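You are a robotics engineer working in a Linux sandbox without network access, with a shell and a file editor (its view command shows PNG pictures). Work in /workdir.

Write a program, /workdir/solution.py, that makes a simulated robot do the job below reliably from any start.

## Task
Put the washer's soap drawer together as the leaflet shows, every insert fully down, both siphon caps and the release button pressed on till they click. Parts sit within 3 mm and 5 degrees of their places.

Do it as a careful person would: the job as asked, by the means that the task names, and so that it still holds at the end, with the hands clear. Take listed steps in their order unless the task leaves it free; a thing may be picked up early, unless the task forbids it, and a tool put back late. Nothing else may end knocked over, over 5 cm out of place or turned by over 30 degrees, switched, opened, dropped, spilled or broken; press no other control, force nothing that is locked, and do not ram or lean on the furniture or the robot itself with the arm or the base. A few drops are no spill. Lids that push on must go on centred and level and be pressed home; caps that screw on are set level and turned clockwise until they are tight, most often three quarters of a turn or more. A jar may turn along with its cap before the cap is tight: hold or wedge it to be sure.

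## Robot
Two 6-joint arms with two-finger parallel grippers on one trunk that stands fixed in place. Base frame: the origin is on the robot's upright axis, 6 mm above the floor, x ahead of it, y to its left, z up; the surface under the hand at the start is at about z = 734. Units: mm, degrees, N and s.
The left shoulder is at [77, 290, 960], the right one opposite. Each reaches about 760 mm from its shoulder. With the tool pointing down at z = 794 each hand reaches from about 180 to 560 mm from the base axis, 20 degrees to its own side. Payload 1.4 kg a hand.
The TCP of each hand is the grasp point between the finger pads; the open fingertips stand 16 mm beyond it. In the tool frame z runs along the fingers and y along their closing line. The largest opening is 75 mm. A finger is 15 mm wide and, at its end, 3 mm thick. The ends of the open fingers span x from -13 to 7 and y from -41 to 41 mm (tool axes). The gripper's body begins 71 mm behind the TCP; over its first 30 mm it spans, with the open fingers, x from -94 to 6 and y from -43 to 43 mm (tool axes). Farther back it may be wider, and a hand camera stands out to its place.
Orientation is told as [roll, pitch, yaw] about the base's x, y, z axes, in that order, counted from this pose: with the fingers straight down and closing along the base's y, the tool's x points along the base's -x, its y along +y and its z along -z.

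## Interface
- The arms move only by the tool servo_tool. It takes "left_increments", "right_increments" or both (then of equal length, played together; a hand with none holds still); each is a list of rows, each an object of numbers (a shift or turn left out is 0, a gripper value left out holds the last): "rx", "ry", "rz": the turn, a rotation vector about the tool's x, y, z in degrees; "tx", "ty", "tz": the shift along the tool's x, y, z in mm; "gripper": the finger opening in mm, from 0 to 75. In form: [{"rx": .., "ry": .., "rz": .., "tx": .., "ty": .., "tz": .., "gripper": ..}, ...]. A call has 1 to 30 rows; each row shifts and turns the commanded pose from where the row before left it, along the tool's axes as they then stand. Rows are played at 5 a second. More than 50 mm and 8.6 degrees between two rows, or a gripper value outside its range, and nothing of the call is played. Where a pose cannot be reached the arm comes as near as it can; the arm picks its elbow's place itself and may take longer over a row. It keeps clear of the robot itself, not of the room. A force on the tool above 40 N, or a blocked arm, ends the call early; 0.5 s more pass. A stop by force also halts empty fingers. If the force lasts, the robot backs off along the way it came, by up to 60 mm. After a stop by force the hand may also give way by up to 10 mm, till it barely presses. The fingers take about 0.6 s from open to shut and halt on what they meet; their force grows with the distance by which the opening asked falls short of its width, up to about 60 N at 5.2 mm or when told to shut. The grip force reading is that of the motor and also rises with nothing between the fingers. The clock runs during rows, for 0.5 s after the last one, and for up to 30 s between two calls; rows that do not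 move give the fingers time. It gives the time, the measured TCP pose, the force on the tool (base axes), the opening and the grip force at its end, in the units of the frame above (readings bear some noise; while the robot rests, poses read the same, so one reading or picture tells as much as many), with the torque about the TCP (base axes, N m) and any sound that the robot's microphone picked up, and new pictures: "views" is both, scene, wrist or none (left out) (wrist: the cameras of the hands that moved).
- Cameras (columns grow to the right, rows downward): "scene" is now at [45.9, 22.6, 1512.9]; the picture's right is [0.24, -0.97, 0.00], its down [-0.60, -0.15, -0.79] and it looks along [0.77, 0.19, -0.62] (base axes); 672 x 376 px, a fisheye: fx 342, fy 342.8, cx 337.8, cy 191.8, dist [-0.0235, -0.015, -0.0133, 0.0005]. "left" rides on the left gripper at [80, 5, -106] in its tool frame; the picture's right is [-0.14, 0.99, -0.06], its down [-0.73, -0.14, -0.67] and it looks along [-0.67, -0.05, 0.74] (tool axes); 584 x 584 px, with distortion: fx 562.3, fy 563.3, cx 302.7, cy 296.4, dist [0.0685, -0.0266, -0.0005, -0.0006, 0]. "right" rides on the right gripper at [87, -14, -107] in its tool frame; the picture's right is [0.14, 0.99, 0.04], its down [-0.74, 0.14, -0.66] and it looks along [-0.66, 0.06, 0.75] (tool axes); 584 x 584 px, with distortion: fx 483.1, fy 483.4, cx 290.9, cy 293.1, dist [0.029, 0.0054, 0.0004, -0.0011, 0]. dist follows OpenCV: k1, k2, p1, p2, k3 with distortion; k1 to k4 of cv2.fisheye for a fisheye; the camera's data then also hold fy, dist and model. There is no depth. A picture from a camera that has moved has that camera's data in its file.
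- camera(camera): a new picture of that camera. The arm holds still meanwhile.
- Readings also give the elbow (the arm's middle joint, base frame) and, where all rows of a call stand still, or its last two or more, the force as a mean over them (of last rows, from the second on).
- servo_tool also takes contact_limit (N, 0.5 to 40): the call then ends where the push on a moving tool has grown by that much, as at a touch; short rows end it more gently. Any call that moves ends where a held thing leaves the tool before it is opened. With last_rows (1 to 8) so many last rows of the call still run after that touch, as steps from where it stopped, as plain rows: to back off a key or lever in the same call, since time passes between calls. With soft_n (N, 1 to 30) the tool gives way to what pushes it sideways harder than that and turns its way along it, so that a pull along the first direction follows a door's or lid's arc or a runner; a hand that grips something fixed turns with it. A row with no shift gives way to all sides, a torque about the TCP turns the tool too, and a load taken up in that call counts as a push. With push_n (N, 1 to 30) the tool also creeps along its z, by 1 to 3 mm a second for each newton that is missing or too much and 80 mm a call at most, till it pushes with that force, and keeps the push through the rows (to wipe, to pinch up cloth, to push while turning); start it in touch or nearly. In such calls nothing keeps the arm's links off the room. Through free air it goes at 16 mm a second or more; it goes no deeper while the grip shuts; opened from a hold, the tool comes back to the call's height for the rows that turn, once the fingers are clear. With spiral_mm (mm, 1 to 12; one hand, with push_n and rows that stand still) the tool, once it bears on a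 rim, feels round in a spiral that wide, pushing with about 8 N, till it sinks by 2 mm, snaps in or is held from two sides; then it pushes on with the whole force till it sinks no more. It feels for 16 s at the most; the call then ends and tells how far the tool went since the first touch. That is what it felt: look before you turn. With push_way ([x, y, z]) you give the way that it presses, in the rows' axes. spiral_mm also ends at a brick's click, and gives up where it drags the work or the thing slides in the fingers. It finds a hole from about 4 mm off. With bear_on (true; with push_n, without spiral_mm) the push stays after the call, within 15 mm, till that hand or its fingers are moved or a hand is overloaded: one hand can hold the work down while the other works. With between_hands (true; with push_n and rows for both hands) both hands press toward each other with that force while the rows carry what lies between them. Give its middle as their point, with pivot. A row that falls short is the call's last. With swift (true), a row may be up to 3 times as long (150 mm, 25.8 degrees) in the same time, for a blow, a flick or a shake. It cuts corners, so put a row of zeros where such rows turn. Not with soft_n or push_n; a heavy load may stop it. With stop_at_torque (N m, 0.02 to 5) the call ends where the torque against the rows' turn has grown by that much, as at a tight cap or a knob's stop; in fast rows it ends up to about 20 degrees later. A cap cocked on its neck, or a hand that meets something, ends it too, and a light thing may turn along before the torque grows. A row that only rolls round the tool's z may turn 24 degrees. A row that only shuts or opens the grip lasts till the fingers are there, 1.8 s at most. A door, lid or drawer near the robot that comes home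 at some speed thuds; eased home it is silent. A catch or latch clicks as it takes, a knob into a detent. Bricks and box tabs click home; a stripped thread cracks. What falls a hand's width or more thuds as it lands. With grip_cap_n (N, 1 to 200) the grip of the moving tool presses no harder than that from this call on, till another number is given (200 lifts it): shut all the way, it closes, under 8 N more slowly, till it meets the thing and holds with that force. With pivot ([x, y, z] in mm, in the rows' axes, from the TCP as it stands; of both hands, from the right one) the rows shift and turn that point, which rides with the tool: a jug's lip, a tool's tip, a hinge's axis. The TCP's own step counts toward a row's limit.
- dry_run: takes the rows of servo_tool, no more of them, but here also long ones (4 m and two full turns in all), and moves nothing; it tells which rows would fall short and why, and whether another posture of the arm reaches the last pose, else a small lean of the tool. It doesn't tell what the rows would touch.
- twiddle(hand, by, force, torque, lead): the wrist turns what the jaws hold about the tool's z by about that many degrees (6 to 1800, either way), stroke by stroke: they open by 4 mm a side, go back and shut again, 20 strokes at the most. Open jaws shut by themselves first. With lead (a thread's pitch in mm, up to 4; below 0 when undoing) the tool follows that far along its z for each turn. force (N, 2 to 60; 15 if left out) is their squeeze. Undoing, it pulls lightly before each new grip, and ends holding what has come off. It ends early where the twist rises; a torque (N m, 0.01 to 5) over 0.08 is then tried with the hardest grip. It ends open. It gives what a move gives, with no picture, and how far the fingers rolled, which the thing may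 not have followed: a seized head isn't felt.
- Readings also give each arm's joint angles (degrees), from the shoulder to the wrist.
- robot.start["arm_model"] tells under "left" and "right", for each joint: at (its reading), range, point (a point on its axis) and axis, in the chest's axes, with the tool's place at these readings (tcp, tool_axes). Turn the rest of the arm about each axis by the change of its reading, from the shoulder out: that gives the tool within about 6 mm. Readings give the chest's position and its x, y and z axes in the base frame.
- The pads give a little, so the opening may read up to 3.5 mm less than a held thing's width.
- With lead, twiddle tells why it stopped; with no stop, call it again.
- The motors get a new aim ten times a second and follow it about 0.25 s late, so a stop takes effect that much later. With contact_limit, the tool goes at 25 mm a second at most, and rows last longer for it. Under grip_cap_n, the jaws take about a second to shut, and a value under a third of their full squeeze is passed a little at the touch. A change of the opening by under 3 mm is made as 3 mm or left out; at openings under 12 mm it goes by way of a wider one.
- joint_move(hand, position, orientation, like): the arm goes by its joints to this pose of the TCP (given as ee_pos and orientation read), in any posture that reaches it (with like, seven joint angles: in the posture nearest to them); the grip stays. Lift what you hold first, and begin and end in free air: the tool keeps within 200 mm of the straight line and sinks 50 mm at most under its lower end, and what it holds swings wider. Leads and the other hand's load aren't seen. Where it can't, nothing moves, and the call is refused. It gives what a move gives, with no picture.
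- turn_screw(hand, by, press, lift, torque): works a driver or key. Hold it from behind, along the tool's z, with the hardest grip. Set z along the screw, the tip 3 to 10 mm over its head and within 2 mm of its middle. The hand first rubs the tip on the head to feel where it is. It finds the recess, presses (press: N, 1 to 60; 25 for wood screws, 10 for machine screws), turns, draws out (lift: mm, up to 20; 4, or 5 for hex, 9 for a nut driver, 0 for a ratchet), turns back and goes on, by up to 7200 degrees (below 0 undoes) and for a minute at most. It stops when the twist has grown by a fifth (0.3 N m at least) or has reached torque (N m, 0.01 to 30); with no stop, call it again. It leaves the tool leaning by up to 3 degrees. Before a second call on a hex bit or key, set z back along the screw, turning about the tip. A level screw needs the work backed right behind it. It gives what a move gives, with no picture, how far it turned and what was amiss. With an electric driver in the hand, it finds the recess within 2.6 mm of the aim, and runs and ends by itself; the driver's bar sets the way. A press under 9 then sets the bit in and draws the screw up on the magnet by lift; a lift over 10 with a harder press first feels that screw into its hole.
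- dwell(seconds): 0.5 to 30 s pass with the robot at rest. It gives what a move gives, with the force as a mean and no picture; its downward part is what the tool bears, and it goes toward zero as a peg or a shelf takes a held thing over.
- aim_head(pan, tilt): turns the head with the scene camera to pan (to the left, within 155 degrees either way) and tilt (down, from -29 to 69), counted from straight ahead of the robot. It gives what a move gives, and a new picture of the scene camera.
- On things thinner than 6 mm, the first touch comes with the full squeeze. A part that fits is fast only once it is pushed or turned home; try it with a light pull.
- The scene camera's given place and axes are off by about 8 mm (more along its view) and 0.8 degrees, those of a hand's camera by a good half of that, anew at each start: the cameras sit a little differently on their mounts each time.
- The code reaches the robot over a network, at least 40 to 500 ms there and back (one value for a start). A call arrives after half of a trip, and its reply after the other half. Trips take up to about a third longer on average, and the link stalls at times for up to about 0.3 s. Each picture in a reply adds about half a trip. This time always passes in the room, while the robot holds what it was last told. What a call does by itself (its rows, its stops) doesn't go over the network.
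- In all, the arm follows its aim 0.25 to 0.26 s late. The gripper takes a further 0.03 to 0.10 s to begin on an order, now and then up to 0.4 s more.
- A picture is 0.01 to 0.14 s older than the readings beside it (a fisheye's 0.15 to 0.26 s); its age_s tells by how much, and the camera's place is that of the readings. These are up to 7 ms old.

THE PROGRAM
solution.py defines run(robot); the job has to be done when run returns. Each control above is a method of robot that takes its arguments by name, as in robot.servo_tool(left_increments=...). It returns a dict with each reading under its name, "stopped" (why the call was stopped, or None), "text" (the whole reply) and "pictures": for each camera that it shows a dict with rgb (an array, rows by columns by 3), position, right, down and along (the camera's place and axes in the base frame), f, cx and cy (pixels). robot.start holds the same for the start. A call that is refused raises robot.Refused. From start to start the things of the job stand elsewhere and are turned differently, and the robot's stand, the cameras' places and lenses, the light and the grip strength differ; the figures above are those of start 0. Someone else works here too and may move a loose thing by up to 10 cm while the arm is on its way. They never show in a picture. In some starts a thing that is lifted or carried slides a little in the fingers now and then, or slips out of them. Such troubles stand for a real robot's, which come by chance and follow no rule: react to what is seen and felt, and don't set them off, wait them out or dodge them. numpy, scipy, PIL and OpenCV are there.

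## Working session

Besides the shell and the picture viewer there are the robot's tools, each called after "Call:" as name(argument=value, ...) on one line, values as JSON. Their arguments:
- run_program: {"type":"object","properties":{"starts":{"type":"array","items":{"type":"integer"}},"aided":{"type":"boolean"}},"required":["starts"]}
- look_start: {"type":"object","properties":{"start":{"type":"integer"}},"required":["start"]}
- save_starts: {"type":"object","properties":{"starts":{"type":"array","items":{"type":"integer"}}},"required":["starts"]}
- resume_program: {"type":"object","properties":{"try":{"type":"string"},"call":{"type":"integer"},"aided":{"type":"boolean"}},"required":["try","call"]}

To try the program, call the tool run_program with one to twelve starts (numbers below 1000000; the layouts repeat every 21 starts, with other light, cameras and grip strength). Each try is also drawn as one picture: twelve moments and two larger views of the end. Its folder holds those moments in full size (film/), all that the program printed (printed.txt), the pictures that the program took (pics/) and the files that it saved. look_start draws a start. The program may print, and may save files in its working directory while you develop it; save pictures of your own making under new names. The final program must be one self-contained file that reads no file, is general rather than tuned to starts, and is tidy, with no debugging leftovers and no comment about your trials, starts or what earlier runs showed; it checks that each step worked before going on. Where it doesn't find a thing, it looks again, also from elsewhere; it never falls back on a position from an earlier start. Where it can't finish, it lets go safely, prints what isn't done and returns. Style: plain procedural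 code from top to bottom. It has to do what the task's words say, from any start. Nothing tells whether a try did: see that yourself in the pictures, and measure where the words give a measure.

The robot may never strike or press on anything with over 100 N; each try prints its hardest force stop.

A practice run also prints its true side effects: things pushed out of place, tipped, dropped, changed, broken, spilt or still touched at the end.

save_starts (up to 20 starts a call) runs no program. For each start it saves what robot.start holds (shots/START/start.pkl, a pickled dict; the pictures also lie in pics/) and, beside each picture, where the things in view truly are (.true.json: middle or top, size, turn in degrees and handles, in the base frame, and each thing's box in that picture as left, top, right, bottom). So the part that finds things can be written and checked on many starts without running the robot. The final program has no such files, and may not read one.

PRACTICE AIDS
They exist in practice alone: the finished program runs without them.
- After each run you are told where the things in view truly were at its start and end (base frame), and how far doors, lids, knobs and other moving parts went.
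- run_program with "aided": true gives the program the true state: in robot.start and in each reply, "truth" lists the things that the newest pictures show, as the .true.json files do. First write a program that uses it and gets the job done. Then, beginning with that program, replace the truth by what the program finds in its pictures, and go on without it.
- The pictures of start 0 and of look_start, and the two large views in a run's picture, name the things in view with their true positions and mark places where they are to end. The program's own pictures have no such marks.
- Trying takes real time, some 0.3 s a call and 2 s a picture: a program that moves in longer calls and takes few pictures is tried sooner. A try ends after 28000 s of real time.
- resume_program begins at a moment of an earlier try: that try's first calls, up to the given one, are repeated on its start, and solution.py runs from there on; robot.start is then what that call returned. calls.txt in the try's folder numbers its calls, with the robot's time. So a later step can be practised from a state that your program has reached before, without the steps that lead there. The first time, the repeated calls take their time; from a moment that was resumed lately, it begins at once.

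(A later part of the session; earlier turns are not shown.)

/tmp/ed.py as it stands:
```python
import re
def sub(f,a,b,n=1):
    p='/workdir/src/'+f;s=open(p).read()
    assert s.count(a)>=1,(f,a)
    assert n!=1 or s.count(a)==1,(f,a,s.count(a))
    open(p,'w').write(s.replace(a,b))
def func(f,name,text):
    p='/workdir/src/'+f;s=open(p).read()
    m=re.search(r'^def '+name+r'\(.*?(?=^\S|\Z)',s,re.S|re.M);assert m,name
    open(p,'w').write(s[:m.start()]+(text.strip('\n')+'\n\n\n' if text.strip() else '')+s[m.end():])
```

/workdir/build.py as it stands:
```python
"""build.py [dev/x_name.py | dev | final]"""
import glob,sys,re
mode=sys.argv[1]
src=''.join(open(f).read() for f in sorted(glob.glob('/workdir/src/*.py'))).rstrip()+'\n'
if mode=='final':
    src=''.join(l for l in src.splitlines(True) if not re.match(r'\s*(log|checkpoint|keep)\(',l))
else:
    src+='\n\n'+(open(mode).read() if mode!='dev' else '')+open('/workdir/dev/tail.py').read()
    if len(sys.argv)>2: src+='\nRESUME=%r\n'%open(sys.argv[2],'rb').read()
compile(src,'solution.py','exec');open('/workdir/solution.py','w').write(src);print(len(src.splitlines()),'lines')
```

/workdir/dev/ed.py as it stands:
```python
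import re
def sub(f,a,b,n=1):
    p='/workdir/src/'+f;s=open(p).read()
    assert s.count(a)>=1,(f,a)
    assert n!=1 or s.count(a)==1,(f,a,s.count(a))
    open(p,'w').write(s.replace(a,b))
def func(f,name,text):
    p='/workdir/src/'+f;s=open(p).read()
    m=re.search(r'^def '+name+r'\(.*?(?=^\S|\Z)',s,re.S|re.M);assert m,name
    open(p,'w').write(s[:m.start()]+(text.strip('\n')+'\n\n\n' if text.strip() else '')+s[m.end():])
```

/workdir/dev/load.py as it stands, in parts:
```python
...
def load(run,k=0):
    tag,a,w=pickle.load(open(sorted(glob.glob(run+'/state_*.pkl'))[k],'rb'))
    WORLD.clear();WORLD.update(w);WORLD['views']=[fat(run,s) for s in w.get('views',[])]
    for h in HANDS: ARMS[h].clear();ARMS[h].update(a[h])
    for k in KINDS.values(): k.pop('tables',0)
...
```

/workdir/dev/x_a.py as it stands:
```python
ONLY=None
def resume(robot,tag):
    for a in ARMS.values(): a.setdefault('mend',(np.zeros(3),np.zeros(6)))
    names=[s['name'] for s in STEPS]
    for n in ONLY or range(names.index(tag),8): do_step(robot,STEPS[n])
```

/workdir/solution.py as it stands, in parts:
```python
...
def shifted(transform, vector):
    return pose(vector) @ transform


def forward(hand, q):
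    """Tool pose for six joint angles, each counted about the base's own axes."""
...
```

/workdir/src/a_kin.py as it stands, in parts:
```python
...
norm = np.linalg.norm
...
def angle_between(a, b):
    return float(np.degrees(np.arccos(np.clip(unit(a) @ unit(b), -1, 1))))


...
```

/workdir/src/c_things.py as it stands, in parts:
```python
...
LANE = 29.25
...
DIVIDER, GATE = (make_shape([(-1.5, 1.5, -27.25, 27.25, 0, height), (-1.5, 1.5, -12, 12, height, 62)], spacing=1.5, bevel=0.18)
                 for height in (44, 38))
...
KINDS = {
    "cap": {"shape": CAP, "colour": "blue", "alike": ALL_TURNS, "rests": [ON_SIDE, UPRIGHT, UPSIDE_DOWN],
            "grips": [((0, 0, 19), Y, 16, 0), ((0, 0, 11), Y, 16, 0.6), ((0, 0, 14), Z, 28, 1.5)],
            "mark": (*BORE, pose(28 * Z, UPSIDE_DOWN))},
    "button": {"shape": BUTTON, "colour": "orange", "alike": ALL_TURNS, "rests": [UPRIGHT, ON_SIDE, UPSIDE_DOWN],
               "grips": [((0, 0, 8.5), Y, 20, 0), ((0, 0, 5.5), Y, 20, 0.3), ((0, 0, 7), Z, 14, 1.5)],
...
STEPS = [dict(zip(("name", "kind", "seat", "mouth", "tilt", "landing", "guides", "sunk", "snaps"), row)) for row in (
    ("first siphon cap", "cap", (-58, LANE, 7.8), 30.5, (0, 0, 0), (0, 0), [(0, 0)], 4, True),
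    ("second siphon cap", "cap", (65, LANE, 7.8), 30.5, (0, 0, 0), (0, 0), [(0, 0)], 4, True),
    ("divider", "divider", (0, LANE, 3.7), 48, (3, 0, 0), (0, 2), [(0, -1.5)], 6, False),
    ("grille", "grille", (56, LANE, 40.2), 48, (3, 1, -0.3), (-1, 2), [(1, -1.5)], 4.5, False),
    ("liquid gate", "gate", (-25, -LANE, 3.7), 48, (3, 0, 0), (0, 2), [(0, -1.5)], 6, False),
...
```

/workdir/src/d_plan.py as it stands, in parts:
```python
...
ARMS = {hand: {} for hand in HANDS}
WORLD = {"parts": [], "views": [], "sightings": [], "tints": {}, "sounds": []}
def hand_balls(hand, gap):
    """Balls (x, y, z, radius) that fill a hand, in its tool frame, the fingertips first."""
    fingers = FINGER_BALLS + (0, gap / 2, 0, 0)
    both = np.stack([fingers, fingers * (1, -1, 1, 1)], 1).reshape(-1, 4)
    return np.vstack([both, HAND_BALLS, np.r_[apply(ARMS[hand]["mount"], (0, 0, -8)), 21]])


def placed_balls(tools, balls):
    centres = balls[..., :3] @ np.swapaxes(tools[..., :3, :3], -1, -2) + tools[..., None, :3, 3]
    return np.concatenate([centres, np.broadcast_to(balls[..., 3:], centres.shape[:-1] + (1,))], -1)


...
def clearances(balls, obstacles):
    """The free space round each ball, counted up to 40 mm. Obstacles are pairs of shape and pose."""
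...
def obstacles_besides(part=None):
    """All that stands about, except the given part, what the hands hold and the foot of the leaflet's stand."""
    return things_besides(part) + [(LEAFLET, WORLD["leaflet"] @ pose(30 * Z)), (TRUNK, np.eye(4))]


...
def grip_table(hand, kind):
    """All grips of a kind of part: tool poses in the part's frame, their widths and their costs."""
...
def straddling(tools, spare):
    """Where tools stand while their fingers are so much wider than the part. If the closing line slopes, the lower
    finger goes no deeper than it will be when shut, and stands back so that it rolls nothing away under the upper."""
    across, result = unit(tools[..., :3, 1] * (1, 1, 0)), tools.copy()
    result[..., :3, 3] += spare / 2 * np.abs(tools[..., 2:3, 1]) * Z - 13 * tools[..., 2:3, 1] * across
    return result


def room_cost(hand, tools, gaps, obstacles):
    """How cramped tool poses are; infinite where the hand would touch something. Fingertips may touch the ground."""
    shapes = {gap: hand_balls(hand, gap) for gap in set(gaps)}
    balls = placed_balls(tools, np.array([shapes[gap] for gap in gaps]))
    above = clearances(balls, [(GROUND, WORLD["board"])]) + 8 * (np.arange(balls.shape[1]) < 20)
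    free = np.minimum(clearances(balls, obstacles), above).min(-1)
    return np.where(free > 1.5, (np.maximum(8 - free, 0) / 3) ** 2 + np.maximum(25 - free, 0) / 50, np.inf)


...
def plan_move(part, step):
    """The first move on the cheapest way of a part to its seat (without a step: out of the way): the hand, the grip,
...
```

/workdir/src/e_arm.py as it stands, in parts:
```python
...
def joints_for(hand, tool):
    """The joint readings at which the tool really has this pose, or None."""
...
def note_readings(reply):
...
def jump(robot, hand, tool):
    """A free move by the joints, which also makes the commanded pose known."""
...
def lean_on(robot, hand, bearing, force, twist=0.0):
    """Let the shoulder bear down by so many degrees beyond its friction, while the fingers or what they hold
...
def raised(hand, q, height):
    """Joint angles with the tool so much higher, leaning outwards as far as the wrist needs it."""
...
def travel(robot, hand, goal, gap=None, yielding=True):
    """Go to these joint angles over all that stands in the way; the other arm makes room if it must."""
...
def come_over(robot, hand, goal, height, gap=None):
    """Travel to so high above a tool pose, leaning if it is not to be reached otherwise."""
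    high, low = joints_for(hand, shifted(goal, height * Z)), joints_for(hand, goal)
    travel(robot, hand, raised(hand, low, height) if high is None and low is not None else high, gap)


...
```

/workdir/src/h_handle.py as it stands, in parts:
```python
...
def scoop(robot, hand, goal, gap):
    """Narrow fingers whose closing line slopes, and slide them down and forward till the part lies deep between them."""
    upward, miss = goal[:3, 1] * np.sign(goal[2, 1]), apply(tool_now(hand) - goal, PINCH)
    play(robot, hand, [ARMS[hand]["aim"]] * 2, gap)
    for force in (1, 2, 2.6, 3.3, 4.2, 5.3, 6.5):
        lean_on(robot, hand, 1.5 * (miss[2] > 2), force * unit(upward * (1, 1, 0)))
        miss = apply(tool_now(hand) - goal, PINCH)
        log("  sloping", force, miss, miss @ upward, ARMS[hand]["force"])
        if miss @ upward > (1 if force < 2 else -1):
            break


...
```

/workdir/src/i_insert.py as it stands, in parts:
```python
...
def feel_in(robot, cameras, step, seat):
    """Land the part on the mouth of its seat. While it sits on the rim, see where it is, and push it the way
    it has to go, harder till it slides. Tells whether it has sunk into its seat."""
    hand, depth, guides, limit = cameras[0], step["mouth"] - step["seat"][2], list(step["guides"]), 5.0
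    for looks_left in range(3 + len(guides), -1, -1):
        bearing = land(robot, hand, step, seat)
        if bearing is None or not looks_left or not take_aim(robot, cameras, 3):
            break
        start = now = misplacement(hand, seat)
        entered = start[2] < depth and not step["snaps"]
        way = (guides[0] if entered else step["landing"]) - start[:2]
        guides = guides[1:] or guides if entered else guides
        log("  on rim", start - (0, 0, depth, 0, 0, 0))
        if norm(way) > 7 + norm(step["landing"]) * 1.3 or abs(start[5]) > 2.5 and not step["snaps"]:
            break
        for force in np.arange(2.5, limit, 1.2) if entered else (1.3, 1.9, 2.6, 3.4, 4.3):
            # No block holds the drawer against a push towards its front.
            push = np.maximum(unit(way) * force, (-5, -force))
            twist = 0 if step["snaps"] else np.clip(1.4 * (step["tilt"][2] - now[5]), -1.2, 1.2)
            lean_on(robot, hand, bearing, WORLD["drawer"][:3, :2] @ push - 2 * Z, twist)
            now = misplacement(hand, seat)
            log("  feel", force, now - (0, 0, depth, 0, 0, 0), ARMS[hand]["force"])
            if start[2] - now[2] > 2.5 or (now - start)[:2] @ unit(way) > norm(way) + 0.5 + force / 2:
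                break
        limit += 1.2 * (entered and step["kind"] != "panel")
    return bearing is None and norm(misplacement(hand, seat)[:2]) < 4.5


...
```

```bash
cd /workdir && cat > dev/berth.py <<'E'
"""planned takes of caps on all layouts"""
exec(open('/workdir/dev/load.py').read())
seen={};LOG=[]
def log(*a): LOG.append(a)
for run in sorted(glob.glob('runs/03[48]*')+glob.glob('runs/04*'))[::-1]:
    s=int(run.split('start')[1])%21
    if s in seen or not os.path.exists(run+'/state_0029.pkl'): continue
    seen[s]=run
for s in sorted(seen):
    load(seen[s],0);out=[]
    plates=[(KINDS[p['kind']]['shape'],p['pose']) for p in WORLD['parts'] if p['kind'] in('divider','gate')]
    for p in WORLD['parts']:
        if p['kind']=='cap' and min(norm((p['pose']-q)[:3,3]) for _,q in plates)<150:
            m=plan_move(p,STEPS[0])
            if not m: out.append('none');continue
            g,w,_=grip_table(m['hand'],'cap');T=m['start']@g[m['grip']];t=straddling(T,m['opening']-w[m['grip']]);b=placed_balls(t,hand_balls(m['hand'],m['opening']))
            out.append('%.1f w%d+%d slope %.2f tilt %d berth %.0f free %.0f'%(LOG[-1][1],w[m['grip']],m['opening']-w[m['grip']],abs(T[2,1]),angle_between(T[:3,2],-Z),clearances(b,plates).min(),clearances(b,obstacles_besides(p)).min()))
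    if out: print(s,out,flush=True)
E
python build.py dev/x_a.py; cat dev/v.py | head -8; python dev/berth.py > /tmp/b0.txt; python - <<'E'
exec(open('dev/ed.py').read())
sub('d_plan.py','''    """How cramped tool poses are; infinite where the hand would touch something. Fingertips may touch the ground."""
''','''    """How cramped tool poses are; infinite where the hand would touch something. Fingertips may touch the ground.
    A thin plate outside the drawer falls at the least touch, so it gets a wide berth."""
''')
sub('d_plan.py','''    return np.where(free > 1.5, (np.maximum(8 - free, 0) / 3) ** 2 + np.maximum(25 - free, 0) / 50, np.inf)
''','''    plates = [(shape, place) for shape, place in obstacles
              if (shape is DIVIDER or shape is GATE) and norm((place - WORLD["drawer"])[:3, 3]) > 2 * LANE]
    berth = clearances(balls, plates).min(-1)
    cost = (np.maximum(8 - free, 0) / 3) ** 2 + np.maximum(25 - free, 0) / 50 + (np.maximum(22 - berth, 0) / 7) ** 2
    return np.where(free > 1.5, cost, np.inf)
''')
E
python build.py dev/x_a.py; python dev/berth.py > /tmp/b1.txt; paste -d'\n' /tmp/b0.txt /tmp/b1.txt
```

```text
2284 lines
import sys,os,time;sys.path.insert(0,'/workdir/dev')
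from lib import *
for f in sorted(glob.glob('/workdir/src/*.py')): exec(compile(open(f).read(),f,'exec'))
def draw(view,items,scale=1,crop=None,flip=True):
    im=bright(np.clip(view['rgb'],0,255));im=cv2.resize(im,None,fx=scale,fy=scale,interpolation=cv2.INTER_CUBIC)
    allp=[]
    for k,(shape,place) in enumerate(items):
        own,_=outline(shape,apply(inv(place),view['pose'][:3,3]));P=apply(place,own);px=project(view,P);ok=in_sight(view,P)
2289 lines
0 ['11.5 w16+26 slope 0.00 tilt 0 berth 11 free 10']
0 ['12.1 w16+18 slope 0.09 tilt 5 berth 19 free 13']
1 ['19.9 w28+26 slope 0.00 tilt 40 berth 14 free 14']
1 ['21.3 w28+26 slope 0.00 tilt 40 berth 14 free 14']
2 ['11.7 w16+26 slope 0.17 tilt 11 berth 8 free 8', '11.5 w16+26 slope 0.09 tilt 11 berth 12 free 12']
2 ['13.9 w16+26 slope 0.17 tilt 14 berth 13 free 6', '11.6 w16+26 slope 0.00 tilt 14 berth 22 free 20']
4 ['16.7 w16+26 slope 0.42 tilt 45 berth 39 free 14']
4 ['16.7 w16+26 slope 0.42 tilt 45 berth 39 free 14']
5 ['12.2 w16+26 slope 0.17 tilt 18 berth 20 free 20']
5 ['12.3 w16+26 slope 0.17 tilt 18 berth 20 free 20']
6 ['11.6 w16+26 slope 0.09 tilt 20 berth 35 free 17']
6 ['11.6 w16+26 slope 0.09 tilt 20 berth 35 free 17']
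10 ['7.6 w16+26 slope 0.09 tilt 50 berth 8 free 8']
10 ['10.0 w16+12 slope 0.09 tilt 50 berth 14 free 14']
11 ['11.6 w16+26 slope 0.17 tilt 17 berth 7 free 7']
11 ['15.4 w16+26 slope 0.17 tilt 26 berth 12 free 6']
12 ['13.6 w16+18 slope 0.17 tilt 31 berth 31 free 6']
12 ['13.6 w16+18 slope 0.17 tilt 31 berth 31 free 6']
13 ['9.2 w16+26 slope 0.26 tilt 47 berth 9 free 8']
13 ['12.6 w16+26 slope 0.26 tilt 42 berth 14 free 14']
14 ['11.4 w16+26 slope 0.09 tilt 20 berth 14 free 14']
14 ['12.2 w16+26 slope 0.00 tilt 19 berth 16 free 11']
17 ['11.8 w16+26 slope 0.09 tilt 7 berth 11 free 11', '12.2 w16+26 slope 0.17 tilt 11 berth 16 free 10']
17 ['12.9 w16+18 slope 0.00 tilt 5 berth 16 free 15', '12.3 w16+26 slope 0.17 tilt 10 berth 20 free 9']
20 ['28.5 w16+26 slope 0.50 tilt 52 berth 18 free 3']
20 ['28.8 w16+26 slope 0.50 tilt 52 berth 18 free 3']
```

```bash
cd /workdir && python - <<'E'
exec(open('dev/ed.py').read())
sub('h_handle.py','''        if miss @ upward > (1 if force < 2 else -1):''','''        if miss @ upward > (1 if force < 2 else -1) or force > 13 * upward[2] - 0.5:''')
E
for r in runs/03[01248]* runs/040*; do python - $r <<'E'
import sys,re
L=open(sys.argv[1]+'/log.txt').read().split('\n');on=False;n=0;out=[]
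for l in L:
    if 'PLAN grille grille' in l and ' True False' in l: on=True;n=0;plan=l.split('grille grille')[1].replace('True False','').split(']')[0]+']'
    elif on and 'on rim' in l: n+=1
    elif on and ('RESULT' in l or 'TROUBLE' in l): on=False;out.append((n,plan))
for n,p in out: print(n,p,sys.argv[1][5:],int(sys.argv[1].split('start')[1])%21)
E
done | sort -n | awk '$1>2 || $3>50' 
```

```text
1  right  58.0 [-40, -40] 040_start4033 1
4  right  38.0 [-20, -20] 032_start2031 15
4  right  38.0 [-25, -25] 031_start2033 17
4  right  38.0 [-5, -5] 030_start1020 12
5  right  38.0 [-35, -35] 031_start2035 19
5  right  38.0 [-45, -45] 030_start1009 1
5  right  38.0 [5, 5] 038_start4016 5
6  right  38.0 [-30, -30] 031_start2018 2
6  right  38.0 [-5, -5] 040_start4041 9
7  right  38.0 [-15, -15] 034_start4017 6
8  right  38.0 [-20, -20] 032_start3017 14
8  right  38.0 [10, 10] 031_start2036 20
9  right  58.0 [-41, -40] 031_start2021 5
12  right  38.0 [-10, -10] 040_start4039 7
17  right  38.0 [10, 10] 032_start2036 20
20  right  58.0 [-41, -40] 034_start4016 5
20  right  58.0 [-41, -40] 038_start4016 5
20  right  58.0 [-41, -40] 040_start4037 5
```

```bash
cd /workdir && grep -A75 "PLAN grille" runs/040_start4039/log.txt | grep -v -E "drawer (left|right)|registered" | cut -c1-110 | head -62; cat dev/rel.py
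```

```text
233/49 PLAN grille grille right True False 38.0 [-10, -10] [ 540.6 -424.6  760.1] [ 506.1 -193.1  799.6]
235/50 take grille 0.83 523 [ 0.1 -0.7  0.1  0.1 -0.2 -0.1]
238/50   descend [ 4.  -1.7  1.2] 0
246/50 gripped 11.1 [ 2.9 -0.6 -0.   0.4  0.8  0.2]
248/50 lift [-0.9 -0.1 -1.5]
253/52 in hand 2 0.75 873 [ 3.4  0.  -0.6 -0.  -0.9 -0. ]
255/52 lined up [-0.1  0.4  0.   0.3 -1.3 -0.1] [-1.   4.2 13.5  0.4  0.2  0.1]
257/54 in hand 2 0.77 877 [ 3.3  0.  -0.4 -0.  -0.9  0. ]
257/54 lined up [-0.4  0.3  0.   0.2 -1.2 -0.1] [-0.9  4.4 13.   0.4  0.2  0.1]
258/54   land 1.1 [-1.   5.5  9.4  3.   1.1 -0.3] [-3.2 -0.1  0.7]
259/54   land 1.1 [-0.4  4.1  5.8  2.6  1.  -0.3] [-3.7 -0.1  0.6]
260/54   land 1.1 [ 0.1  3.3  2.2  2.2  0.8 -0.3] [-3.8 -0.8 -0.5]
261/54   land 1.1 [-0.2  2.1 -0.6  1.8  0.7 -0.3] [-3.  -0.1  2.3]
262/54   land 1.1 [ 0.   2.  -0.7  1.8  0.7 -0.3] [-4.8 -1.3  2.1]
263/54   land 1.45 [ 0.2  2.1 -0.9  1.7  0.7 -0.3] [-4.3 -0.5  2.9]
265/56 in hand 2 0.76 832 [ 3.3  0.  -0.5 -0.  -1.   0. ]
265/56   on rim [-0.5  2.5  0.4  1.8  0.8 -0.2]
266/56   feel 1.3 [-2.4  1.8  0.3  1.7  0.8 -0.1] [-4.6 -0.7  1.9]
267/56   land 1.1 [-1.4  2.3  0.6  1.8  0.8 -0.1] [-3.4 -0.3  1.5]
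268/56   land 1.45 [-0.4  2.7  0.5  1.8  0.8 -0.2] [-4.6 -1.2  1.4]
269/56   land 1.8 [-0.3  2.9  0.4  1.8  0.8 -0.2] [-1.6 -0.2  2.8]
271/58 in hand 2 0.76 836 [ 3.3  0.  -0.5 -0.  -1.   0. ]
271/58   on rim [-0.4  2.4  0.4  1.8  0.8 -0.2]
272/58   feel 1.3 [-2.5  1.4  0.3  1.6  0.8 -0. ] [-4.  -1.3  4.5]
273/58   land 1.1 [-1.5  2.2  0.4  1.7  0.7 -0. ] [-4.  -0.8  2.3]
274/58   land 1.45 [-1.2  2.2  0.2  1.7  0.7 -0. ] [-5.  -0.7  2.9]
276/60 in hand 2 0.76 833 [ 3.3  0.  -0.4 -0.  -1.   0. ]
276/60   on rim [-0.4  2.5  0.4  1.7  0.7 -0.2]
277/60   feel 1.3 [-1.7  1.6  0.3  1.4  0.7 -0.1] [-5.7 -1.8  3.7]
278/60   feel 1.9 [-2.   1.3  0.4  1.3  0.7 -0.1] [-4.2 -2.4  2.8]
279/60   feel 2.6 [-2.7  0.4  0.4  0.9  0.6 -0.1] [-3.8 -2.4  2.6]
280/60   land 1.1 [-1.5  1.6  0.8  1.   0.4 -0.1] [-2.3 -0.3  3. ]
282/62 in hand 2 0.76 838 [ 3.3  0.  -0.5 -0.  -1.   0. ]
282/62   on rim [-0.8  1.8  0.5  1.1  0.4 -0.1]
283/62   feel 1.3 [-1.   4.   0.7  1.4  0.6 -0.2] [-5.9 -1.6  1.7]
284/62   land 1.1 [-0.2  4.1  0.5  1.2  0.5 -0.1] [-4.3 -1.4  3. ]
286/62 lift [ 0.8  1.  -1.3]
290/64 in hand 2 0.76 891 [ 3.3  0.  -0.5 -0.  -1.   0. ]
291/64 lined up [-1.3 -0.1  0.   0.2 -0.7 -0.2] [-1.4  5.1 12.4  0.8  0.2  0.2]
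293/66 in hand 2 0.77 872 [ 3.3  0.  -0.4 -0.  -1.  -0. ]
294/66 lined up [ 0.5  0.5  0.   0.4 -1.4 -0.3] [-0.9  3.9 14.6  0.4  0.1  0.3]
295/66   land 1.1 [-1.7  4.6  9.4  2.8  0.9 -0. ] [-3.2 -0.5  0. ]
296/66   land 1.1 [-0.9  3.5  4.8  2.3  0.7  0. ] [-5.6 -1.6 -0.1]
297/66   land 1.1 [-0.5  1.9  0.5  1.7  0.5  0. ] [-5.  -0.6  0. ]
298/66   land 1.1 [-0.   2.   0.2  1.6  0.5 -0. ] [-2.1  0.1  1.3]
299/66   land 1.45 [ 0.4  2.3 -0.2  1.6  0.5 -0. ] [-4.6 -0.5  3.6]
301/68 in hand 2 0.76 828 [ 3.3  0.  -0.4 -0.  -1.1  0. ]
301/68   on rim [-0.9  2.2  0.4  1.7  0.7 -0.1]
302/68   feel 1.3 [-1.6  1.1  0.5  1.5  0.7 -0. ] [-1.8 -0.7  3.5]
303/68   feel 1.9 [-2.8  0.   0.2  1.3  0.7  0. ] [-1.5 -0.4  4.3]
304/68   land 1.1 [-1.7  1.4  0.7  1.4  0.6 -0. ] [-2.7 -0.4  1.4]
305/68   land 1.45 [-0.8  1.5  0.7  1.4  0.6 -0.1] [-6.2 -2.   1.5]
306/68   land 1.8 [-0.5  1.7  0.6  1.4  0.6 -0.1] [-2.   0.2  3.8]
308/70 in hand 2 0.76 834 [ 3.3  0.1 -0.4 -0.  -1.1  0. ]
308/70   on rim [-0.7  1.9  0.4  1.4  0.5 -0.1]
"""rel.py start name from to : true place of a thing in the drawer's frame"""
exec(open('/workdir/dev/load.py').read())
run=sys.argv[1] if '/' in sys.argv[1] else sorted(glob.glob('runs/*_start'+sys.argv[1]))[-1]
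R=pickle.load(open(run+'/replies.pkl','rb'));D=None
for i,r in enumerate(R,1):
    for t in r[3].get('truth',[]) or []:
        if t['name']=='soap drawer': D=pose(t['centre'],turn(Z*t['yaw']))@pose((-11.5,0,-24));d=t
    for t in r[3].get('truth',[]) or []:
        if sys.argv[2] in t['name'] and int(sys.argv[3])<=i<=int(sys.argv[4]): print(i,apply(inv(D),t['centre']),round(t['yaw']-d['yaw'],1),t.get('tilt'),t['centre'],d['centre'],d['yaw'])
```

```bash
cd /workdir && for r in 032_start2031 031_start2033 030_start1020 031_start2035 030_start1009 031_start2018 040_start4041 034_start4017 032_start3017 031_start2036; do echo $r; awk '/PLAN grille grille/{on=1} /RESULT grille/{on=0} on' runs/$r/log.txt | grep "on rim" | head -4 | sed -E 's/.*on rim//; s/ +/ /g' | tr '\n' ' '; echo; done; ls runs/040_start4037/state_* | tr '\n' ' '; grep checkpoint runs/040_start4037/log.txt | tr '\n' ' '
```

```text
032_start2031
 [-1.8 2.8 0.5 2.5 1.4 -0. ]  [ 0.7 1.1 0. 2.2 0.6 -0. ]  [-4. 4.8 -0.2 2.9 1. -0. ]  [ 0.7 1.6 -0.3 2.4 0.3 0.1] 
031_start2033
 [-1.7 2.9 0.9 2.3 1.7 -0.1]  [ 0.2 1.7 0.5 2.1 1.2 -0.1]  [-4.9 3.5 0.6 2.6 1.5 0.3]  [-0. 2.5 -0.6 2.4 0.1 0.2] 
030_start1020
 [ 0.2 2.6 -0.7 3.2 -0.1 0.2]  [ 0.1 0.1 -0.7 2.3 0. -0.6]  [ 0.3 0. -0.6 2.2 -0.1 -0.6]  [ 0.3 -0. -0.5 2. -0.1 -0.6] 
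031_start2035
 [-1.6 2.1 1.1 2. 1.8 0.1]  [-0.2 2.7 0.7 2.2 1.3 -0.1]  [-0.2 2.8 0.6 2.2 1.2 -0.1]  [-0.6 2.3 0.7 2.1 1.3 -0.1] 
030_start1009
 [-0.7 2.8 0.5 1.8 1. 0. ]  [-0.7 2.7 0.5 1.5 0.9 0. ]  [-1. 0.7 0.5 0.9 0.7 0.1]  [-1.1 2.6 0.4 1. 0.6 0.1] 
031_start2018
 [-0.8 2.6 0.2 2.8 1. -0.1]  [-0.4 0.5 0.2 2.4 0.8 -0. ]  [-2.3 8.3 0.3 4. 1.2 0.1]  [-0.3 0.7 0. 2.4 0.7 0.2] 
040_start4041
 [-3.4 2.8 1.5 2.1 2.3 0.1]  [ 0.7 1.2 0.6 1.9 1.1 -0.1]  [-3.8 9.3 1.2 3.2 1.8 -0.3]  [ 0.8 3.5 0.3 1.9 0.7 -0. ] 
034_start4017
 [-1.8 2.9 1. 2.4 1.8 -0.1]  [ 0.5 1.3 0.5 2. 1.1 -0.1]  [-1.9 5.7 0.7 2.5 1.3 -0.7]  [0.6 1.8 0.4 1.7 0.7 0. ] 
032_start3017
 [-2. 2.4 1.4 2.3 2.3 -0.1]  [ 0.6 1.9 0.6 2.2 1.6 -0.3]  [ 0.6 2. 0.6 2.2 1.6 -0.3]  [-5.1 4.9 1.4 2.8 2.6 0. ] 
031_start2036
 [-1.4 2.6 -0.1 2.6 0.9 0. ]  [ 0.2 0.2 -0.6 2.1 0.3 0.7]  [ 0.2 0.2 -0.5 1.9 0.1 0.7]  [ 0.3 0.2 -0.7 1.9 0. 0.7] 
runs/040_start4037/state_0029.pkl runs/040_start4037/state_0047.pkl runs/040_start4037/state_0067.pkl runs/040_start4037/state_0099.pkl runs/040_start4037/state_0137.pkl runs/040_start4037/state_0163.pkl runs/040_start4037/state_0190.pkl runs/040_start4037/state_0230.pkl runs/040_start4037/state_0271.pkl runs/040_start4037/state_0533.pkl runs/040_start4037/state_0572.pkl runs/040_start4037/state_0608.pkl runs/040_start4037/state_0650.pkl runs/040_start4037/state_0688.pkl 29/13 checkpoint first siphon cap 47/17 checkpoint first siphon cap 67/21 checkpoint first siphon cap 99/27 checkpoint first siphon cap 137/35 checkpoint second siphon cap 163/38 checkpoint second siphon cap 190/41 checkpoint second siphon cap 230/49 checkpoint divider 271/57 checkpoint grille 533/120 checkpoint grille 572/130 checkpoint liquid gate 608/138 checkpoint strainer 650/148 checkpoint release button 688/156 checkpoint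 front panel 
```

```bash
cd /workdir && awk -F/ '$1>=420 && $1<=570' runs/040_start4035/log.txt | grep -v -E "drawer (left|right)|registered|  end|land 1" | cut -c1-120 | head -75
```

```text
423/87 checkpoint front panel
425/88 inspect panel 0.73 [ 3.8  5.2 -0.7 -0.6 -0.  -0.1]
425/88   plan cost 0.23
425/88 PLAN front panel panel left True False 40.0 [0, 0] [278.4 -36.6 732.3] [438.7 147.9 745.8]
427/89 take panel 0.56 217 [-1.   3.2 -0.  -0.1 -0.  -0. ]
430/89   descend [-2.1 -1.2 -1.9] 0
434/89 gripped 20.5 [-0.  -1.  -2.1  0.5 -1.3 -0.3]
436/89 TROUBLE the fingers missed the panel
436/89 checkpoint front panel
438/90 inspect panel 0.65 [-7.4  0.4  3.6  0.1  0.1 -0.3]
438/90   plan cost 0.93
438/90 PLAN front panel panel left True False 40.0 [0, 0] [271.  -36.1 735.9] [438.7 147.9 745.8]
440/91 take panel 0.69 214 [ 0.3  3.8  0.1 -0.1 -0.   0.2]
442/91   descend [-3.5 -1.1 -2.3] 0
448/91 gripped 19.8 [ 1.1 -2.1  0.4  0.3 -1.2 -0.1]
450/91 TROUBLE the fingers missed the panel
450/91 checkpoint front panel
452/92 inspect panel 0.72 [ 2.  -6.8  2.3 -0.2 -0.  -0.2]
452/92   plan cost 1.63
452/92 PLAN front panel panel left True False 40.0 [0, 0] [272.9 -43.  738.2] [438.7 147.9 745.8]
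454/93 take panel 0.62 289 [ 0.6  4.3  0.  -0.  -0.   0.3]
461/93   descend [ -4.    2.8 -12. ] 0
479/93 gripped 20.2 [ -0.6  -1.1 -19.5   1.3   0.3  -0.3]
481/93 TROUBLE the fingers missed the panel
481/93 checkpoint front panel
483/94 inspect panel 0.74 [-0.9  3.7  0.3 -0.2  0.1 -0.1]
483/94   plan cost 2.33
483/94 PLAN front panel panel left True False 40.0 [0, 0] [272.  -39.4 738.5] [438.7 147.9 745.8]
485/95 take panel 0.82 218 [ 0.7  3.3  0.1 -0.  -0.   0.2]
493/95   descend [ 0.8 -9.1  2.3] 0
502/95 gripped 13.4 [ 1.9 -1.   0.6  0.6 -0.5 -0. ]
504/95 lift [ 0.7 -0.3 -3.3]
509/97 in hand 2 0.59 801 [ 2.2  0.2 -1.8 -0.2  0.7  0. ]
514/97 lined up [-0.2 -1.1  0.  -0.6 -1.  -0.1] [ -3.8  -5.5 -12.9  -2.8   1.5   0. ]
516/99 in hand 2 0.61 718 [ 2.6  0.2 -1.6 -0.2  1.1  0. ]
522/99 lined up [-0.2 -0.3  0.  -0.  -0.7 -0.1] [ -4.2  -8.3 -18.2  -3.3   1.3   0. ]
525/99 lift [ 0.2  0.2 -3.3]
531/101 in hand 2 0.6 803 [ 2.7  0.1 -1.6 -0.2  0.9  0. ]
535/101 lined up [-0.9 -1.3  0.  -0.6 -0.4  0. ] [-1.2  1.2  0.6 -0.2  0.6 -0.1]
537/103 in hand 2 0.57 759 [ 2.4  0.1 -1.7 -0.1  1.   0. ]
544/103 lined up [ 0.1 -0.4 -0.  -0.3 -0.7  0.1] [-0.7 -0.5 -1.3 -0.9  0.4 -0.2]
548/105 in hand 2 0.58 755 [ 2.5  0.1 -1.8 -0.1  1.   0. ]
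548/105   on rim [ -3.6 -12.4  -1.1   3.8   0.7   0.4]
549/105   feel 2.5 [ -0.6 -13.1  -0.9   3.6   0.4   0.2] [-5.2  3.9  6.6]
550/105   feel 3.7 [  0.3 -12.9  -0.9   3.6   0.3   0.4] [-3.4  4.4  6.9]
551/105   feel 4.9 [  1.2 -13.   -0.7   3.6   0.2   0.4] [-4.5  6.1  8. ]
554/107 in hand 2 0.58 751 [ 2.5  0.  -1.8 -0.1  1.  -0. ]
554/107   on rim [ -3.2 -12.4  -1.    3.4   0.7   0.6]
555/107   feel 2.5 [ -3.9 -11.   -0.8   3.5   0.8   0.4] [-5.6  1.7  7.1]
556/107   feel 3.7 [-2.4 -6.9 -1.   4.1  0.6  0.5] [-8.1  2.8  6.8]
557/107   feel 4.9 [-2.3 -6.  -1.   4.2  0.6  0.6] [-9.5  2.9  7.2]
560/109 in hand 2 0.6 734 [ 1.9  0.  -1.7 -0.   1.3  0. ]
560/109   on rim [-1.7 -8.4 -1.3  3.5  0.7  0.3]
561/109   feel 2.5 [-2.3 -7.3 -1.4  3.7  0.8  0.4] [-6.   1.6  7. ]
562/109   feel 3.7 [-3.  -6.6 -1.1  3.6  0.8  0.4] [-9.   2.2  6.5]
563/109   feel 4.9 [-3.2 -6.  -1.2  3.7  0.8  0.5] [-9.6  2.8  6.3]
566/111 in hand 2 0.6 734 [ 1.8  0.  -1.5 -0.   1.3  0. ]
566/111   on rim [-1.7 -8.3 -1.4  3.2  0.8  0.3]
567/111   feel 2.5 [-2.1 -7.3 -1.2  3.2  1.   0.3] [-6.   0.9  8.7]
568/111   feel 3.7 [-2.3 -6.7 -1.1  3.2  1.   0.4] [-8.8  2.1  6.9]
569/111   feel 4.9 [-2.6 -6.1 -1.2  3.2  1.1  0.3] [-11.2   1.6   6.6]
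```

```bash
cd /workdir && python - <<'E'
exec(open('/workdir/dev/load.py').read())
run='runs/040_start4035'
fs=sorted(glob.glob(run+'/state_*.pkl'))
for k,f in enumerate(fs):
    load(run,k);print(f[-8:-4],ARMS['left']['leads'].ravel())
R=pickle.load(open(run+'/replies.pkl','rb'))
for i in list(range(410,470,2))+list(range(504,524)):
    r=R[i]
    if r[0]!='servo_tool' or r[2][0][0]!='l': continue
    note_readings(r[3]);print(i+1,ARMS['left']['q'],r[1]['left']-ARMS['left']['q'],ARMS['left']['force'],r[3]['left_ee_pos'],ARMS['left']['gap'])
E
```

```text
0029 [-0.3 -1.2 -1.  -0.5 -0.7 -0.8  0.2  1.2  0.6  0.6  0.7  0.8]
0055 [-0.3 -1.2 -1.  -0.5 -0.7 -0.8  0.2  1.2  0.6  0.6  0.7  0.8]
0083 [-0.3 -1.2 -1.  -0.6 -0.7 -0.8  0.2  0.9  0.5  0.6  0.7  0.8]
0134 [-0.3 -1.2 -1.  -0.7 -0.7 -0.7  0.2  0.8  0.9  0.6  0.7  0.8]
0158 [-0.3 -1.1 -1.  -0.7 -0.7 -0.7  0.1  0.8  0.8  0.5  0.7  0.8]
0199 [-0.1 -1.1 -1.1 -0.6 -0.7 -0.8  0.1  0.9  0.8  0.5  0.7  0.8]
0243 [-0.1 -1.1 -1.1 -0.4 -0.7 -0.8  0.2  0.9  0.4  0.5  0.7  0.8]
0280 [-0.  -0.9 -1.1 -0.5 -0.7 -0.8  0.1  0.9  0.3  0.5  0.7  0.7]
0320 [-0.1 -0.9 -1.4 -0.4 -0.6 -0.8 -0.   1.2  0.2  0.7  0.7  0.7]
0361 [-0.1 -0.7 -1.4 -0.5 -0.7 -0.8  0.1  1.2  0.2  0.8  0.7  0.6]
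0402 [ 0.1 -0.7 -1.4 -0.4 -0.7 -0.6 -0.1  1.   0.2  0.8  0.6  0.5]
0423 [ 0.1 -0.7 -1.5 -0.4 -0.6 -0.4 -0.2  0.9  0.1  0.9  0.6  0.5]
0436 [ 0.1 -0.9 -1.5 -0.4 -0.6 -0.4 -0.   0.9  0.4  0.9  0.5  0.6]
0450 [ 0.  -1.1 -1.5 -0.1 -0.7 -0.5 -0.   1.   0.1  0.9  0.5  0.6]
0481 [-0.1 -1.3 -1.5  0.  -0.6 -0.6 -0.   1.  -0.1  0.9  0.5  0.6]
411 [  2.1  53.4  62.7  56.6  -4.6 -47.6] [-0.1  0.1 -0.3  0.  -0.1  0.1] [-0.2  0.3 -0.2] [538.7, 336.5, 818.9] 29.9
413 [  2.1  53.4  62.7  56.5  -4.6 -47.6] [-0.1  0.2 -0.6  0.2 -0.  -0. ] [4.5 0.7 2.2] [539.0, 336.8, 819.1] 13.4
415 [  2.   52.8  55.8  66.   -4.6 -47.5] [-0.  -1.8 -1.6  1.  -0.  -0. ] [-0.7  0.4 -2.3] [533.8, 335.8, 854.1] 13.4
419 [ -61.8   35.7   97.2   46.7   -6.8 -103.8] [ 0.1  1.7 -0.6  0.2 -0.1 -0. ] [-2.2  4.2  4.1] [272.0, -48.0, 807.7] 13.4
421 [ -61.9   35.6   97.2   46.7   -6.7 -103.8] [ 0.   0.2 -0.6  0.3 -0.1  0. ] [-1.4  2.   0.3] [271.8, -48.6, 808.5] 17.4
423 [ -62.    31.7   91.8   56.3   -6.6 -103.8] [-0.1 -1.5 -1.3  1.  -0.1  0. ] [ 0.1 -1.3 -2.1] [271.9, -48.7, 855.5] 34.3
429 [-52.   36.5  90.6  48.8  -0.3  66.1] [ 0.3  0.1 -0.4  0.2  0.7 -0. ] [ 1.2 -0.5  0.6] [278.8, -46.5, 831.1] 40.5
431 [-51.9  39.7  93.1  43.2  -0.4  66.2] [ 0.2  0.1 -0.5 -0.3  0.5  0. ] [-0.8  0.7  0.3] [279.6, -46.9, 800.3] 40.5
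433 [-51.9  39.7  93.1  43.2   0.1  66. ] [-0.   0.  -0.6  0.4  0.1  0.1] [-0.4  0.8 -0.2] [280.6, -46.1, 799.9] 30.4
435 [-52.   39.7  93.1  43.1   0.   66.1] [ 0.  -0.  -0.5  0.2  0.   0.1] [-1.1  1.5  0.5] [280.1, -46.9, 800.0] 40.5
437 [-55.6  18.3 109.2  39.3  -4.5 -18.4] [-0.1 -1.5  0.3 -0.1 -0.7 -0.7] [ 2.6 -3.  -0.5] [257.6, 12.9, 865.3] 75.0
439 [-52.6  35.7  91.1  49.1  -1.6  66. ] [ 0.3  1.4 -0.4  0.4  0.3  0.5] [-0.2 -0.2  1.9] [270.8, -49.1, 836.0] 40.0
441 [-52.1  35.5  91.6  49.2  -1.4  66.2] [ 0.3  0.1 -0.1  1.   0.8  0.5] [ 0.9 -0.9  0.9] [272.3, -44.9, 834.8] 40.0
443 [-52.4  39.   93.8  43.4  -0.5  66.7] [ 0.2  0.  -0.7  0.   0.7  0.4] [-0.5  1.5  0.9] [274.1, -46.1, 801.9] 40.0
445 [-52.4  39.1  93.7  43.7  -0.   66.7] [ 0.1 -0.  -0.6  0.4 -0.1 -0. ] [-1.3  1.5  0.1] [274.6, -45.5, 801.9] 29.9
447 [-52.4  38.7  93.7  43.6   0.   66.7] [-0.  -2.  -0.7  0.5 -0.1  0.1] [ 1.3 -0.6 -1.7] [275.5, -45.9, 804.0] 29.9
449 [-52.3  39.2  93.4  43.4  -0.3  66.7] [-0.1 -0.6 -0.4  0.6  0.2 -0. ] [-1.2  0.9  0.9] [276.2, -47.4, 802.2] 40.5
451 [-56.3  18.4 110.1  39.6  -4.7 -17.6] [-0.3 -2.8 -0.   0.1 -0.4 -0.8] [ 2.3 -3.6  1.3] [248.8, 15.8, 861.0] 75.0
453 [-52.8  38.7  88.6  50.5  -1.6  66.1] [ 0.2 -0.3 -0.5  0.3  0.4  0.4] [-0.1 -0.7  1.8] [270.8, -51.9, 825.8] 40.0
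455 [-52.4  38.2  89.1  50.6  -1.4  66.5] [ 0.2 -3.1 -0.3  0.3  0.7  0.5] [ 1.9 -3.1 -1.2] [272.6, -48.6, 827.2] 40.0
457 [-52.4  42.   90.7  45.6  -1.2  66.4] [ 0.2 -0.8  0.7 -0.6 -0.6 -0. ] [-1.  -0.2  1.8] [273.6, -49.4, 794.7] 40.0
459 [-52.4  41.8  90.6  45.7  -1.2  66.4] [-0.1 -2.4 -0.7  0.4 -0.1  0. ] [ 0.1 -0.7 -0.7] [274.3, -49.6, 795.8] 40.0
461 [-52.5  41.7  90.6  45.9  -1.1  66.5] [ 0.  -3.6 -0.7  0.1 -0.2 -0.1] [ 0.7 -1.8 -2.1] [273.4, -49.1, 796.4] 40.0
463 [-52.5  42.6  90.7  44.8  -0.7  66.5] [-0.1 -0.8 -0.7 -0.5  0.8 -0. ] [-2.1  3.1  1. ] [275.1, -49.9, 789.6] 40.0
465 [-52.5  43.6  90.7  43.4  -0.7  66.5] [-0.  -0.6 -0.7 -0.2  0.1 -0.1] [-1.   2.2  1.5] [276.7, -52.3, 782.9] 40.0
467 [-52.6  43.9  90.7  43.5  -0.7  66.5] [-0.  -2.  -0.7  0.4  0.  -0. ] [-0.6  0.1 -0.4] [275.5, -51.8, 780.8] 29.9
469 [-52.7  43.8  90.7  43.5  -0.7  66.6] [ 0.  -2.9 -0.7  0.4 -0.1 -0.1] [ 0.1  0.2 -1.7] [275.4, -52.1, 781.2] 29.9
505 [-52.2  38.2  87.4  53.9  -0.6  66.1] [-0.1 -3.4 -1.7  1.1  0.1  0. ] [ 0.6 -0.6 -3.7] [272.7, -43.3, 833.7] 13.4
506 [-21.1  35.3  82.8  56.6   2.3  26.6] [ 0.1 -1.1  0.3 -0.1 -0.9 -0.7] [-0.6  1.5  0.5] [428.6, 143.8, 869.4] 13.4
510 [-21.1  35.2  84.6  53.7   2.3  25.9] [-0.1 -3.6  0.6 -0.4 -1.4 -0.5] [ 4.4 -1.3 -1.2] [431.3, 143.3, 862.3] 13.4
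511 [-21.1  35.5  84.8  53.2   2.3  25.9] [-0.1 -0.6 -0.9  0.3 -1.4  0. ] [-2.1  0.6  0.6] [431.4, 143.3, 859.0] 13.4
512 [-21.1  35.5  84.8  53.2   2.1  25.9] [-0.1 -0.3 -0.7  1.  -1.7  0. ] [-1.1  0.6  0.4] [431.2, 143.1, 859.0] 13.4
513 [-21.   36.3  84.7  53.5   1.7  25.9] [-0.1 -1.1 -0.6  0.8 -1.7 -0. ] [-1.3  0.6 -0.6] [429.2, 142.8, 854.5] 13.4
514 [-21.1  36.8  84.9  53.3   1.6  26. ] [-0.1 -0.8 -0.9  0.6 -2.  -0.1] [-1.7  1.2 -1. ] [427.7, 142.6, 850.7] 13.4
517 [-21.1  34.4  85.9  52.7   1.8  26. ] [-0.1 -3.1 -0.4  0.1 -0.9  0. ] [ 5. -1. -1.] [428.9, 143.0, 861.9] 13.4
518 [-21.   34.7  86.2  52.4   1.9  25.9] [-0.1 -0.6 -0.9 -0.1 -1.   0. ] [-2.1  1.6 -1.2] [428.8, 143.4, 859.2] 13.4
519 [-21.   35.3  86.2  52.3   1.8  25.9] [-0.2 -1.  -0.7 -0.3 -1.4  0. ] [-2.7  0.8 -0.9] [428.3, 143.9, 854.8] 13.4
520 [-21.   35.8  86.1  52.    1.6  25.9] [-0.1 -0.8 -0.6 -0.2 -1.7 -0. ] [-1.9  1.1 -0.1] [428.3, 143.1, 851.6] 13.4
521 [-20.9  36.3  86.2  52.2   1.3  25.9] [-0.2 -0.8 -0.8  0.9 -1.8  0. ] [-1.8  1.3 -1. ] [426.1, 143.7, 848.1] 13.4
522 [-20.9  36.7  86.3  52.1   1.2  25.9] [-0.1 -0.7 -0.7 -0.2 -1.9 -0.1] [-2.7  1.6 -0.3] [425.5, 143.2, 845.6] 13.4
523 [-20.9  39.2  86.4  51.4   1.9  26. ] [-0.1 -0.6 -0.5  0.7 -0.4 -0. ] [ 0.3 -0.3  0.4] [423.1, 146.5, 828.2] 13.4
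524 [-20.9  39.6  86.4  51.4   2.1  25.9] [-0.2 -0.8 -0.7  0.5 -0.2  0. ] [-1.   0.1 -0.5] [422.5, 147.9, 825.2] 13.4
```

```bash
cd /workdir && python - <<'E'
exec(open('dev/ed.py').read())
sub('e_arm.py','''    """Travel to so high above a tool pose, leaning if it is not to be reached otherwise."""
    high, low = joints_for(hand, shifted(goal, height * Z)), joints_for(hand, goal)
    travel(robot, hand, raised(hand, low, height) if high is None and low is not None else high, gap)
''','''    """Travel to so high above a tool pose, leaning if it is not to be reached otherwise. A row can fall
    a little short without notice, so the commanded pose is then given anew."""
    high, low = joints_for(hand, shifted(goal, height * Z)), joints_for(hand, goal)
    travel(robot, hand, raised(hand, low, height) if high is None and low is not None else high, gap)
    log("  before sync", ARMS[hand]["q"])
    jump(robot, hand, forward(hand, ARMS[hand]["aim"]))
    log("  after sync", ARMS[hand]["q"])
''')
sub('i_insert.py','''        entered = start[2] < depth and not step["snaps"]
''','''        entered = start[2] - np.radians(start[4]) * half_length < depth and not step["snaps"]
''')
sub('i_insert.py','''list(step["guides"]), 5.0
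''','''list(step["guides"]), 5.0
    half_length = KINDS[step["kind"]]["shape"]["size"][0] / 2
''')
sub('i_insert.py','''            lean_on(robot, hand, bearing, WORLD["drawer"][:3, :2] @ push - 2 * Z, twist)
''','''            lean_on(robot, hand, bearing * (limit == 5), WORLD["drawer"][:3, :2] @ push - 2 * Z, twist)
''')
E
python build.py dev/x_a.py runs/040_start4037/state_0271.pkl; sed -i 's/^ONLY=None/ONLY=[3]/' solution.py
```

```text
2296 lines
```

Call:
resume_program(try="040_start4037", call=271, aided=true)

```text
start 4037: the program ran to its end; ended at 863 s after 125 calls; force stops 0; side effects: none; picture: runs/041_start4037/film.png
truly, at the start (base frame, mm): grey divider middle [460.0, 130.0, 791.0], turned 84.0 degrees; green liquid gate middle [557.0, 160.0, 791.0], turned 95.0 degrees; yellow strainer middle [411.0, -398.0, 784.0], turned 18.0 degrees; blue grille middle [649.0, -397.0, 771.0], turned -136.0 degrees; front panel middle [555.0, 223.0, 793.0], turned -126.0 degrees; blue siphon cap middle [561.0, 116.0, 768.0], turned 145.0 degrees
truly, at the end (base frame, mm): grey divider middle [525.0, -63.0, 795.0], turned 95.0 degrees; green liquid gate middle [557.0, 160.0, 791.0], turned 95.0 degrees; yellow strainer middle [411.0, -398.0, 784.0], turned 17.0 degrees; blue grille middle [528.0, -120.0, 811.0], turned -86.0 degrees; front panel middle [555.0, 223.0, 793.0], turned -126.0 degrees; blue siphon cap middle [519.0, -6.0, 782.0], turned -52.0 degrees; orange release button middle [517.0, -276.0, 767.0], turned -5.0 degrees; soap drawer middle [496.0, -77.0, 784.0], turned -85.0 degrees; drawer work board middle [535.0, -62.0, 761.0], turned -85.0 degrees; soap drawer leaflet middle [801.0, -62.0,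 880.0], turned -89.0 degrees
calls 125 pics 28 sim 862 real 403 wait 369 mem 175
```

```bash
cd /workdir && grep -v -E "drawer (left|right)|registered|  end|in hand" runs/041_start4037/log.txt | cut -c1-100 | sed -E 's/ +/ /g' | awk 'NR<=48 || NR>=95'
```

```text
0/0 checkpoint grille
2/1 inspect grille 0.74 [-1.2 -4.2 0.2 -0.3 0.1 0.1]
2/1 plan cost 5.9
2/1 PLAN grille grille right True False 58.0 [-41, -40] [ 653.8 -403.6 755.9] [ 534.8 -120.1 796.3
3/1 before sync [ -4.2 62.2 55. 31.1 -25.1 -31.7]
4/1 after sync [ -4.2 62.3 54.9 31.1 -25.1 -31.7]
5/2 take grille 0.45 625 [ 0.4 -0.3 0.4 -0.2 -0.4 1.5]
6/2 descend [1.2 0.8 2. ] 0
10/2 gripped 31.3 [ 0.9 -0.2 3.2 -0.4 -0.2 0. ]
12/2 lift [ 0.2 -0.3 -3. ]
15/2 before sync [ 24.6 32.3 101.3 6. -12.7 -14.6]
16/2 after sync [ 24.6 32.2 101.6 5.6 -12.8 -14.6]
27/4 lined up [-2.4 -2. 0. 0.2 -0.3 0.1] [-3.5 7.5 18. 1.7 0.5 -0.1]
37/6 lined up [-1.9 -1.7 0. -0. -0.8 0.1] [-3.3 6.9 17.9 1.2 0.7 -0.1]
38/6 land 1.1 [-5.5 9.1 17.4 4.3 1.9 -0.4] [-3.7 -1.6 3.7]
40/8 on rim [-4.5 9.4 17.8 4.4 1.8 -0.4]
41/8 feel 1.3 [-4.7 9. 17.3 4.3 1.7 -0.3] [-0.5 -0.2 4. ]
42/8 feel 1.9 [-4.3 9.2 17.1 4.3 1.7 -0.4] [-1.2 -0.8 4.4]
43/8 feel 2.6 [-3.3 9.1 16.7 4.2 1.6 -0.4] [-1.3 -0.2 5.5]
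44/8 feel 3.4 [-2.9 8.8 16.5 4.1 1.6 -0.3] [-1.4 -0.8 6.1]
45/8 feel 4.3 [-2.7 8.3 16.1 4. 1.8 -0.7] [-0.9 -0.1 7. ]
46/8 land 1.1 [-4.5 9.9 17.3 4.4 2.1 -0.8] [-3.3 -1.1 3.5]
48/10 on rim [-4.7 9.5 17.4 4.2 2.1 -0.8]
49/10 feel 1.3 [-4.4 9.3 16.9 4.1 1.9 -0.5] [-2.6 -2.1 4.1]
50/10 feel 1.9 [-3.9 9.4 17. 4.1 1.9 -0.6] [-1.1 -0.6 5.6]
51/10 feel 2.6 [-3.5 9.3 16.8 4. 1.8 -0.5] [-2.4 -0.6 4.9]
52/10 feel 3.4 [-3.1 9. 16.3 4. 1.7 -0.5] [-1.2 -0.7 7.1]
53/10 feel 4.3 [-2.7 8.8 16.1 3.9 1.7 -0.5] [0.5 0.4 6.6]
54/10 land 1.1 [-4.5 10.6 17.2 4.3 2.1 -0.4] [-4.1 -0.7 3.6]
56/12 on rim [-5.3 10.3 17.4 4.3 2.2 -0.4]
57/12 feel 1.3 [-5.9 9.8 17.4 4.3 2.2 -0.2] [-1.2 -1.2 5.6]
58/12 feel 1.9 [-6. 9.3 17. 4.1 2.5 -0.6] [ 0. -0.2 4.1]
59/12 feel 2.6 [-5.3 9.1 16.3 4. 2.4 -0.5] [-1.7 -0.7 5.2]
60/12 feel 3.4 [-5.1 8.9 16.1 4. 2.3 -0.6] [-1.7 -0.4 5.7]
61/12 feel 4.3 [-4.1 8.7 16.2 3.9 2.2 -0.6] [-0.3 -0.7 7.8]
62/12 land 1.1 [-6.4 10.1 17.4 4.3 2.5 -0.7] [-1.2 -0.5 3.3]
64/14 on rim [-5.2 10.4 17.2 4.2 2.5 -0.7]
65/14 feel 1.3 [-4.9 10. 16.7 4.1 2.4 -0.6] [ 0.4 -0.2 4.6]
66/14 feel 1.9 [-4.2 10.1 16.4 4.1 2.4 -0.6] [-1.3 0.1 4.7]
67/14 feel 2.6 [-3.7 10.1 16.5 4. 2.2 -0.5] [-1.9 -1.1 5.4]
68/14 feel 3.4 [-3.5 10. 16.2 4. 2.2 -0.5] [-2.6 -0.5 6.1]
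69/14 feel 4.3 [-2.5 9.6 15.8 3.9 2.2 -0.6] [0. 0. 7.6]
70/14 land 1.1 [-4.4 11. 17.1 4.3 2.4 -0.6] [-2. -1.9 3.8]
72/14 lift [ 1. -0.9 -3.2]
73/14 before sync [ 24.3 33.1 102.6 4.3 -13.3 -14. ]
74/14 after sync [ 24.3 33.1 102.6 4.4 -13.3 -14. ]
79/16 lined up [ 1.2 1.1 0. -0.1 -0.9 -0. ] [ 0.5 0.2 5. -0.4 0.3 0. ]
81/18 lined up [-0.1 -0.3 0. -0.2 -0.9 0.1] [-0.9 2. 6.1 -0.2 0.4 -0.1]
```

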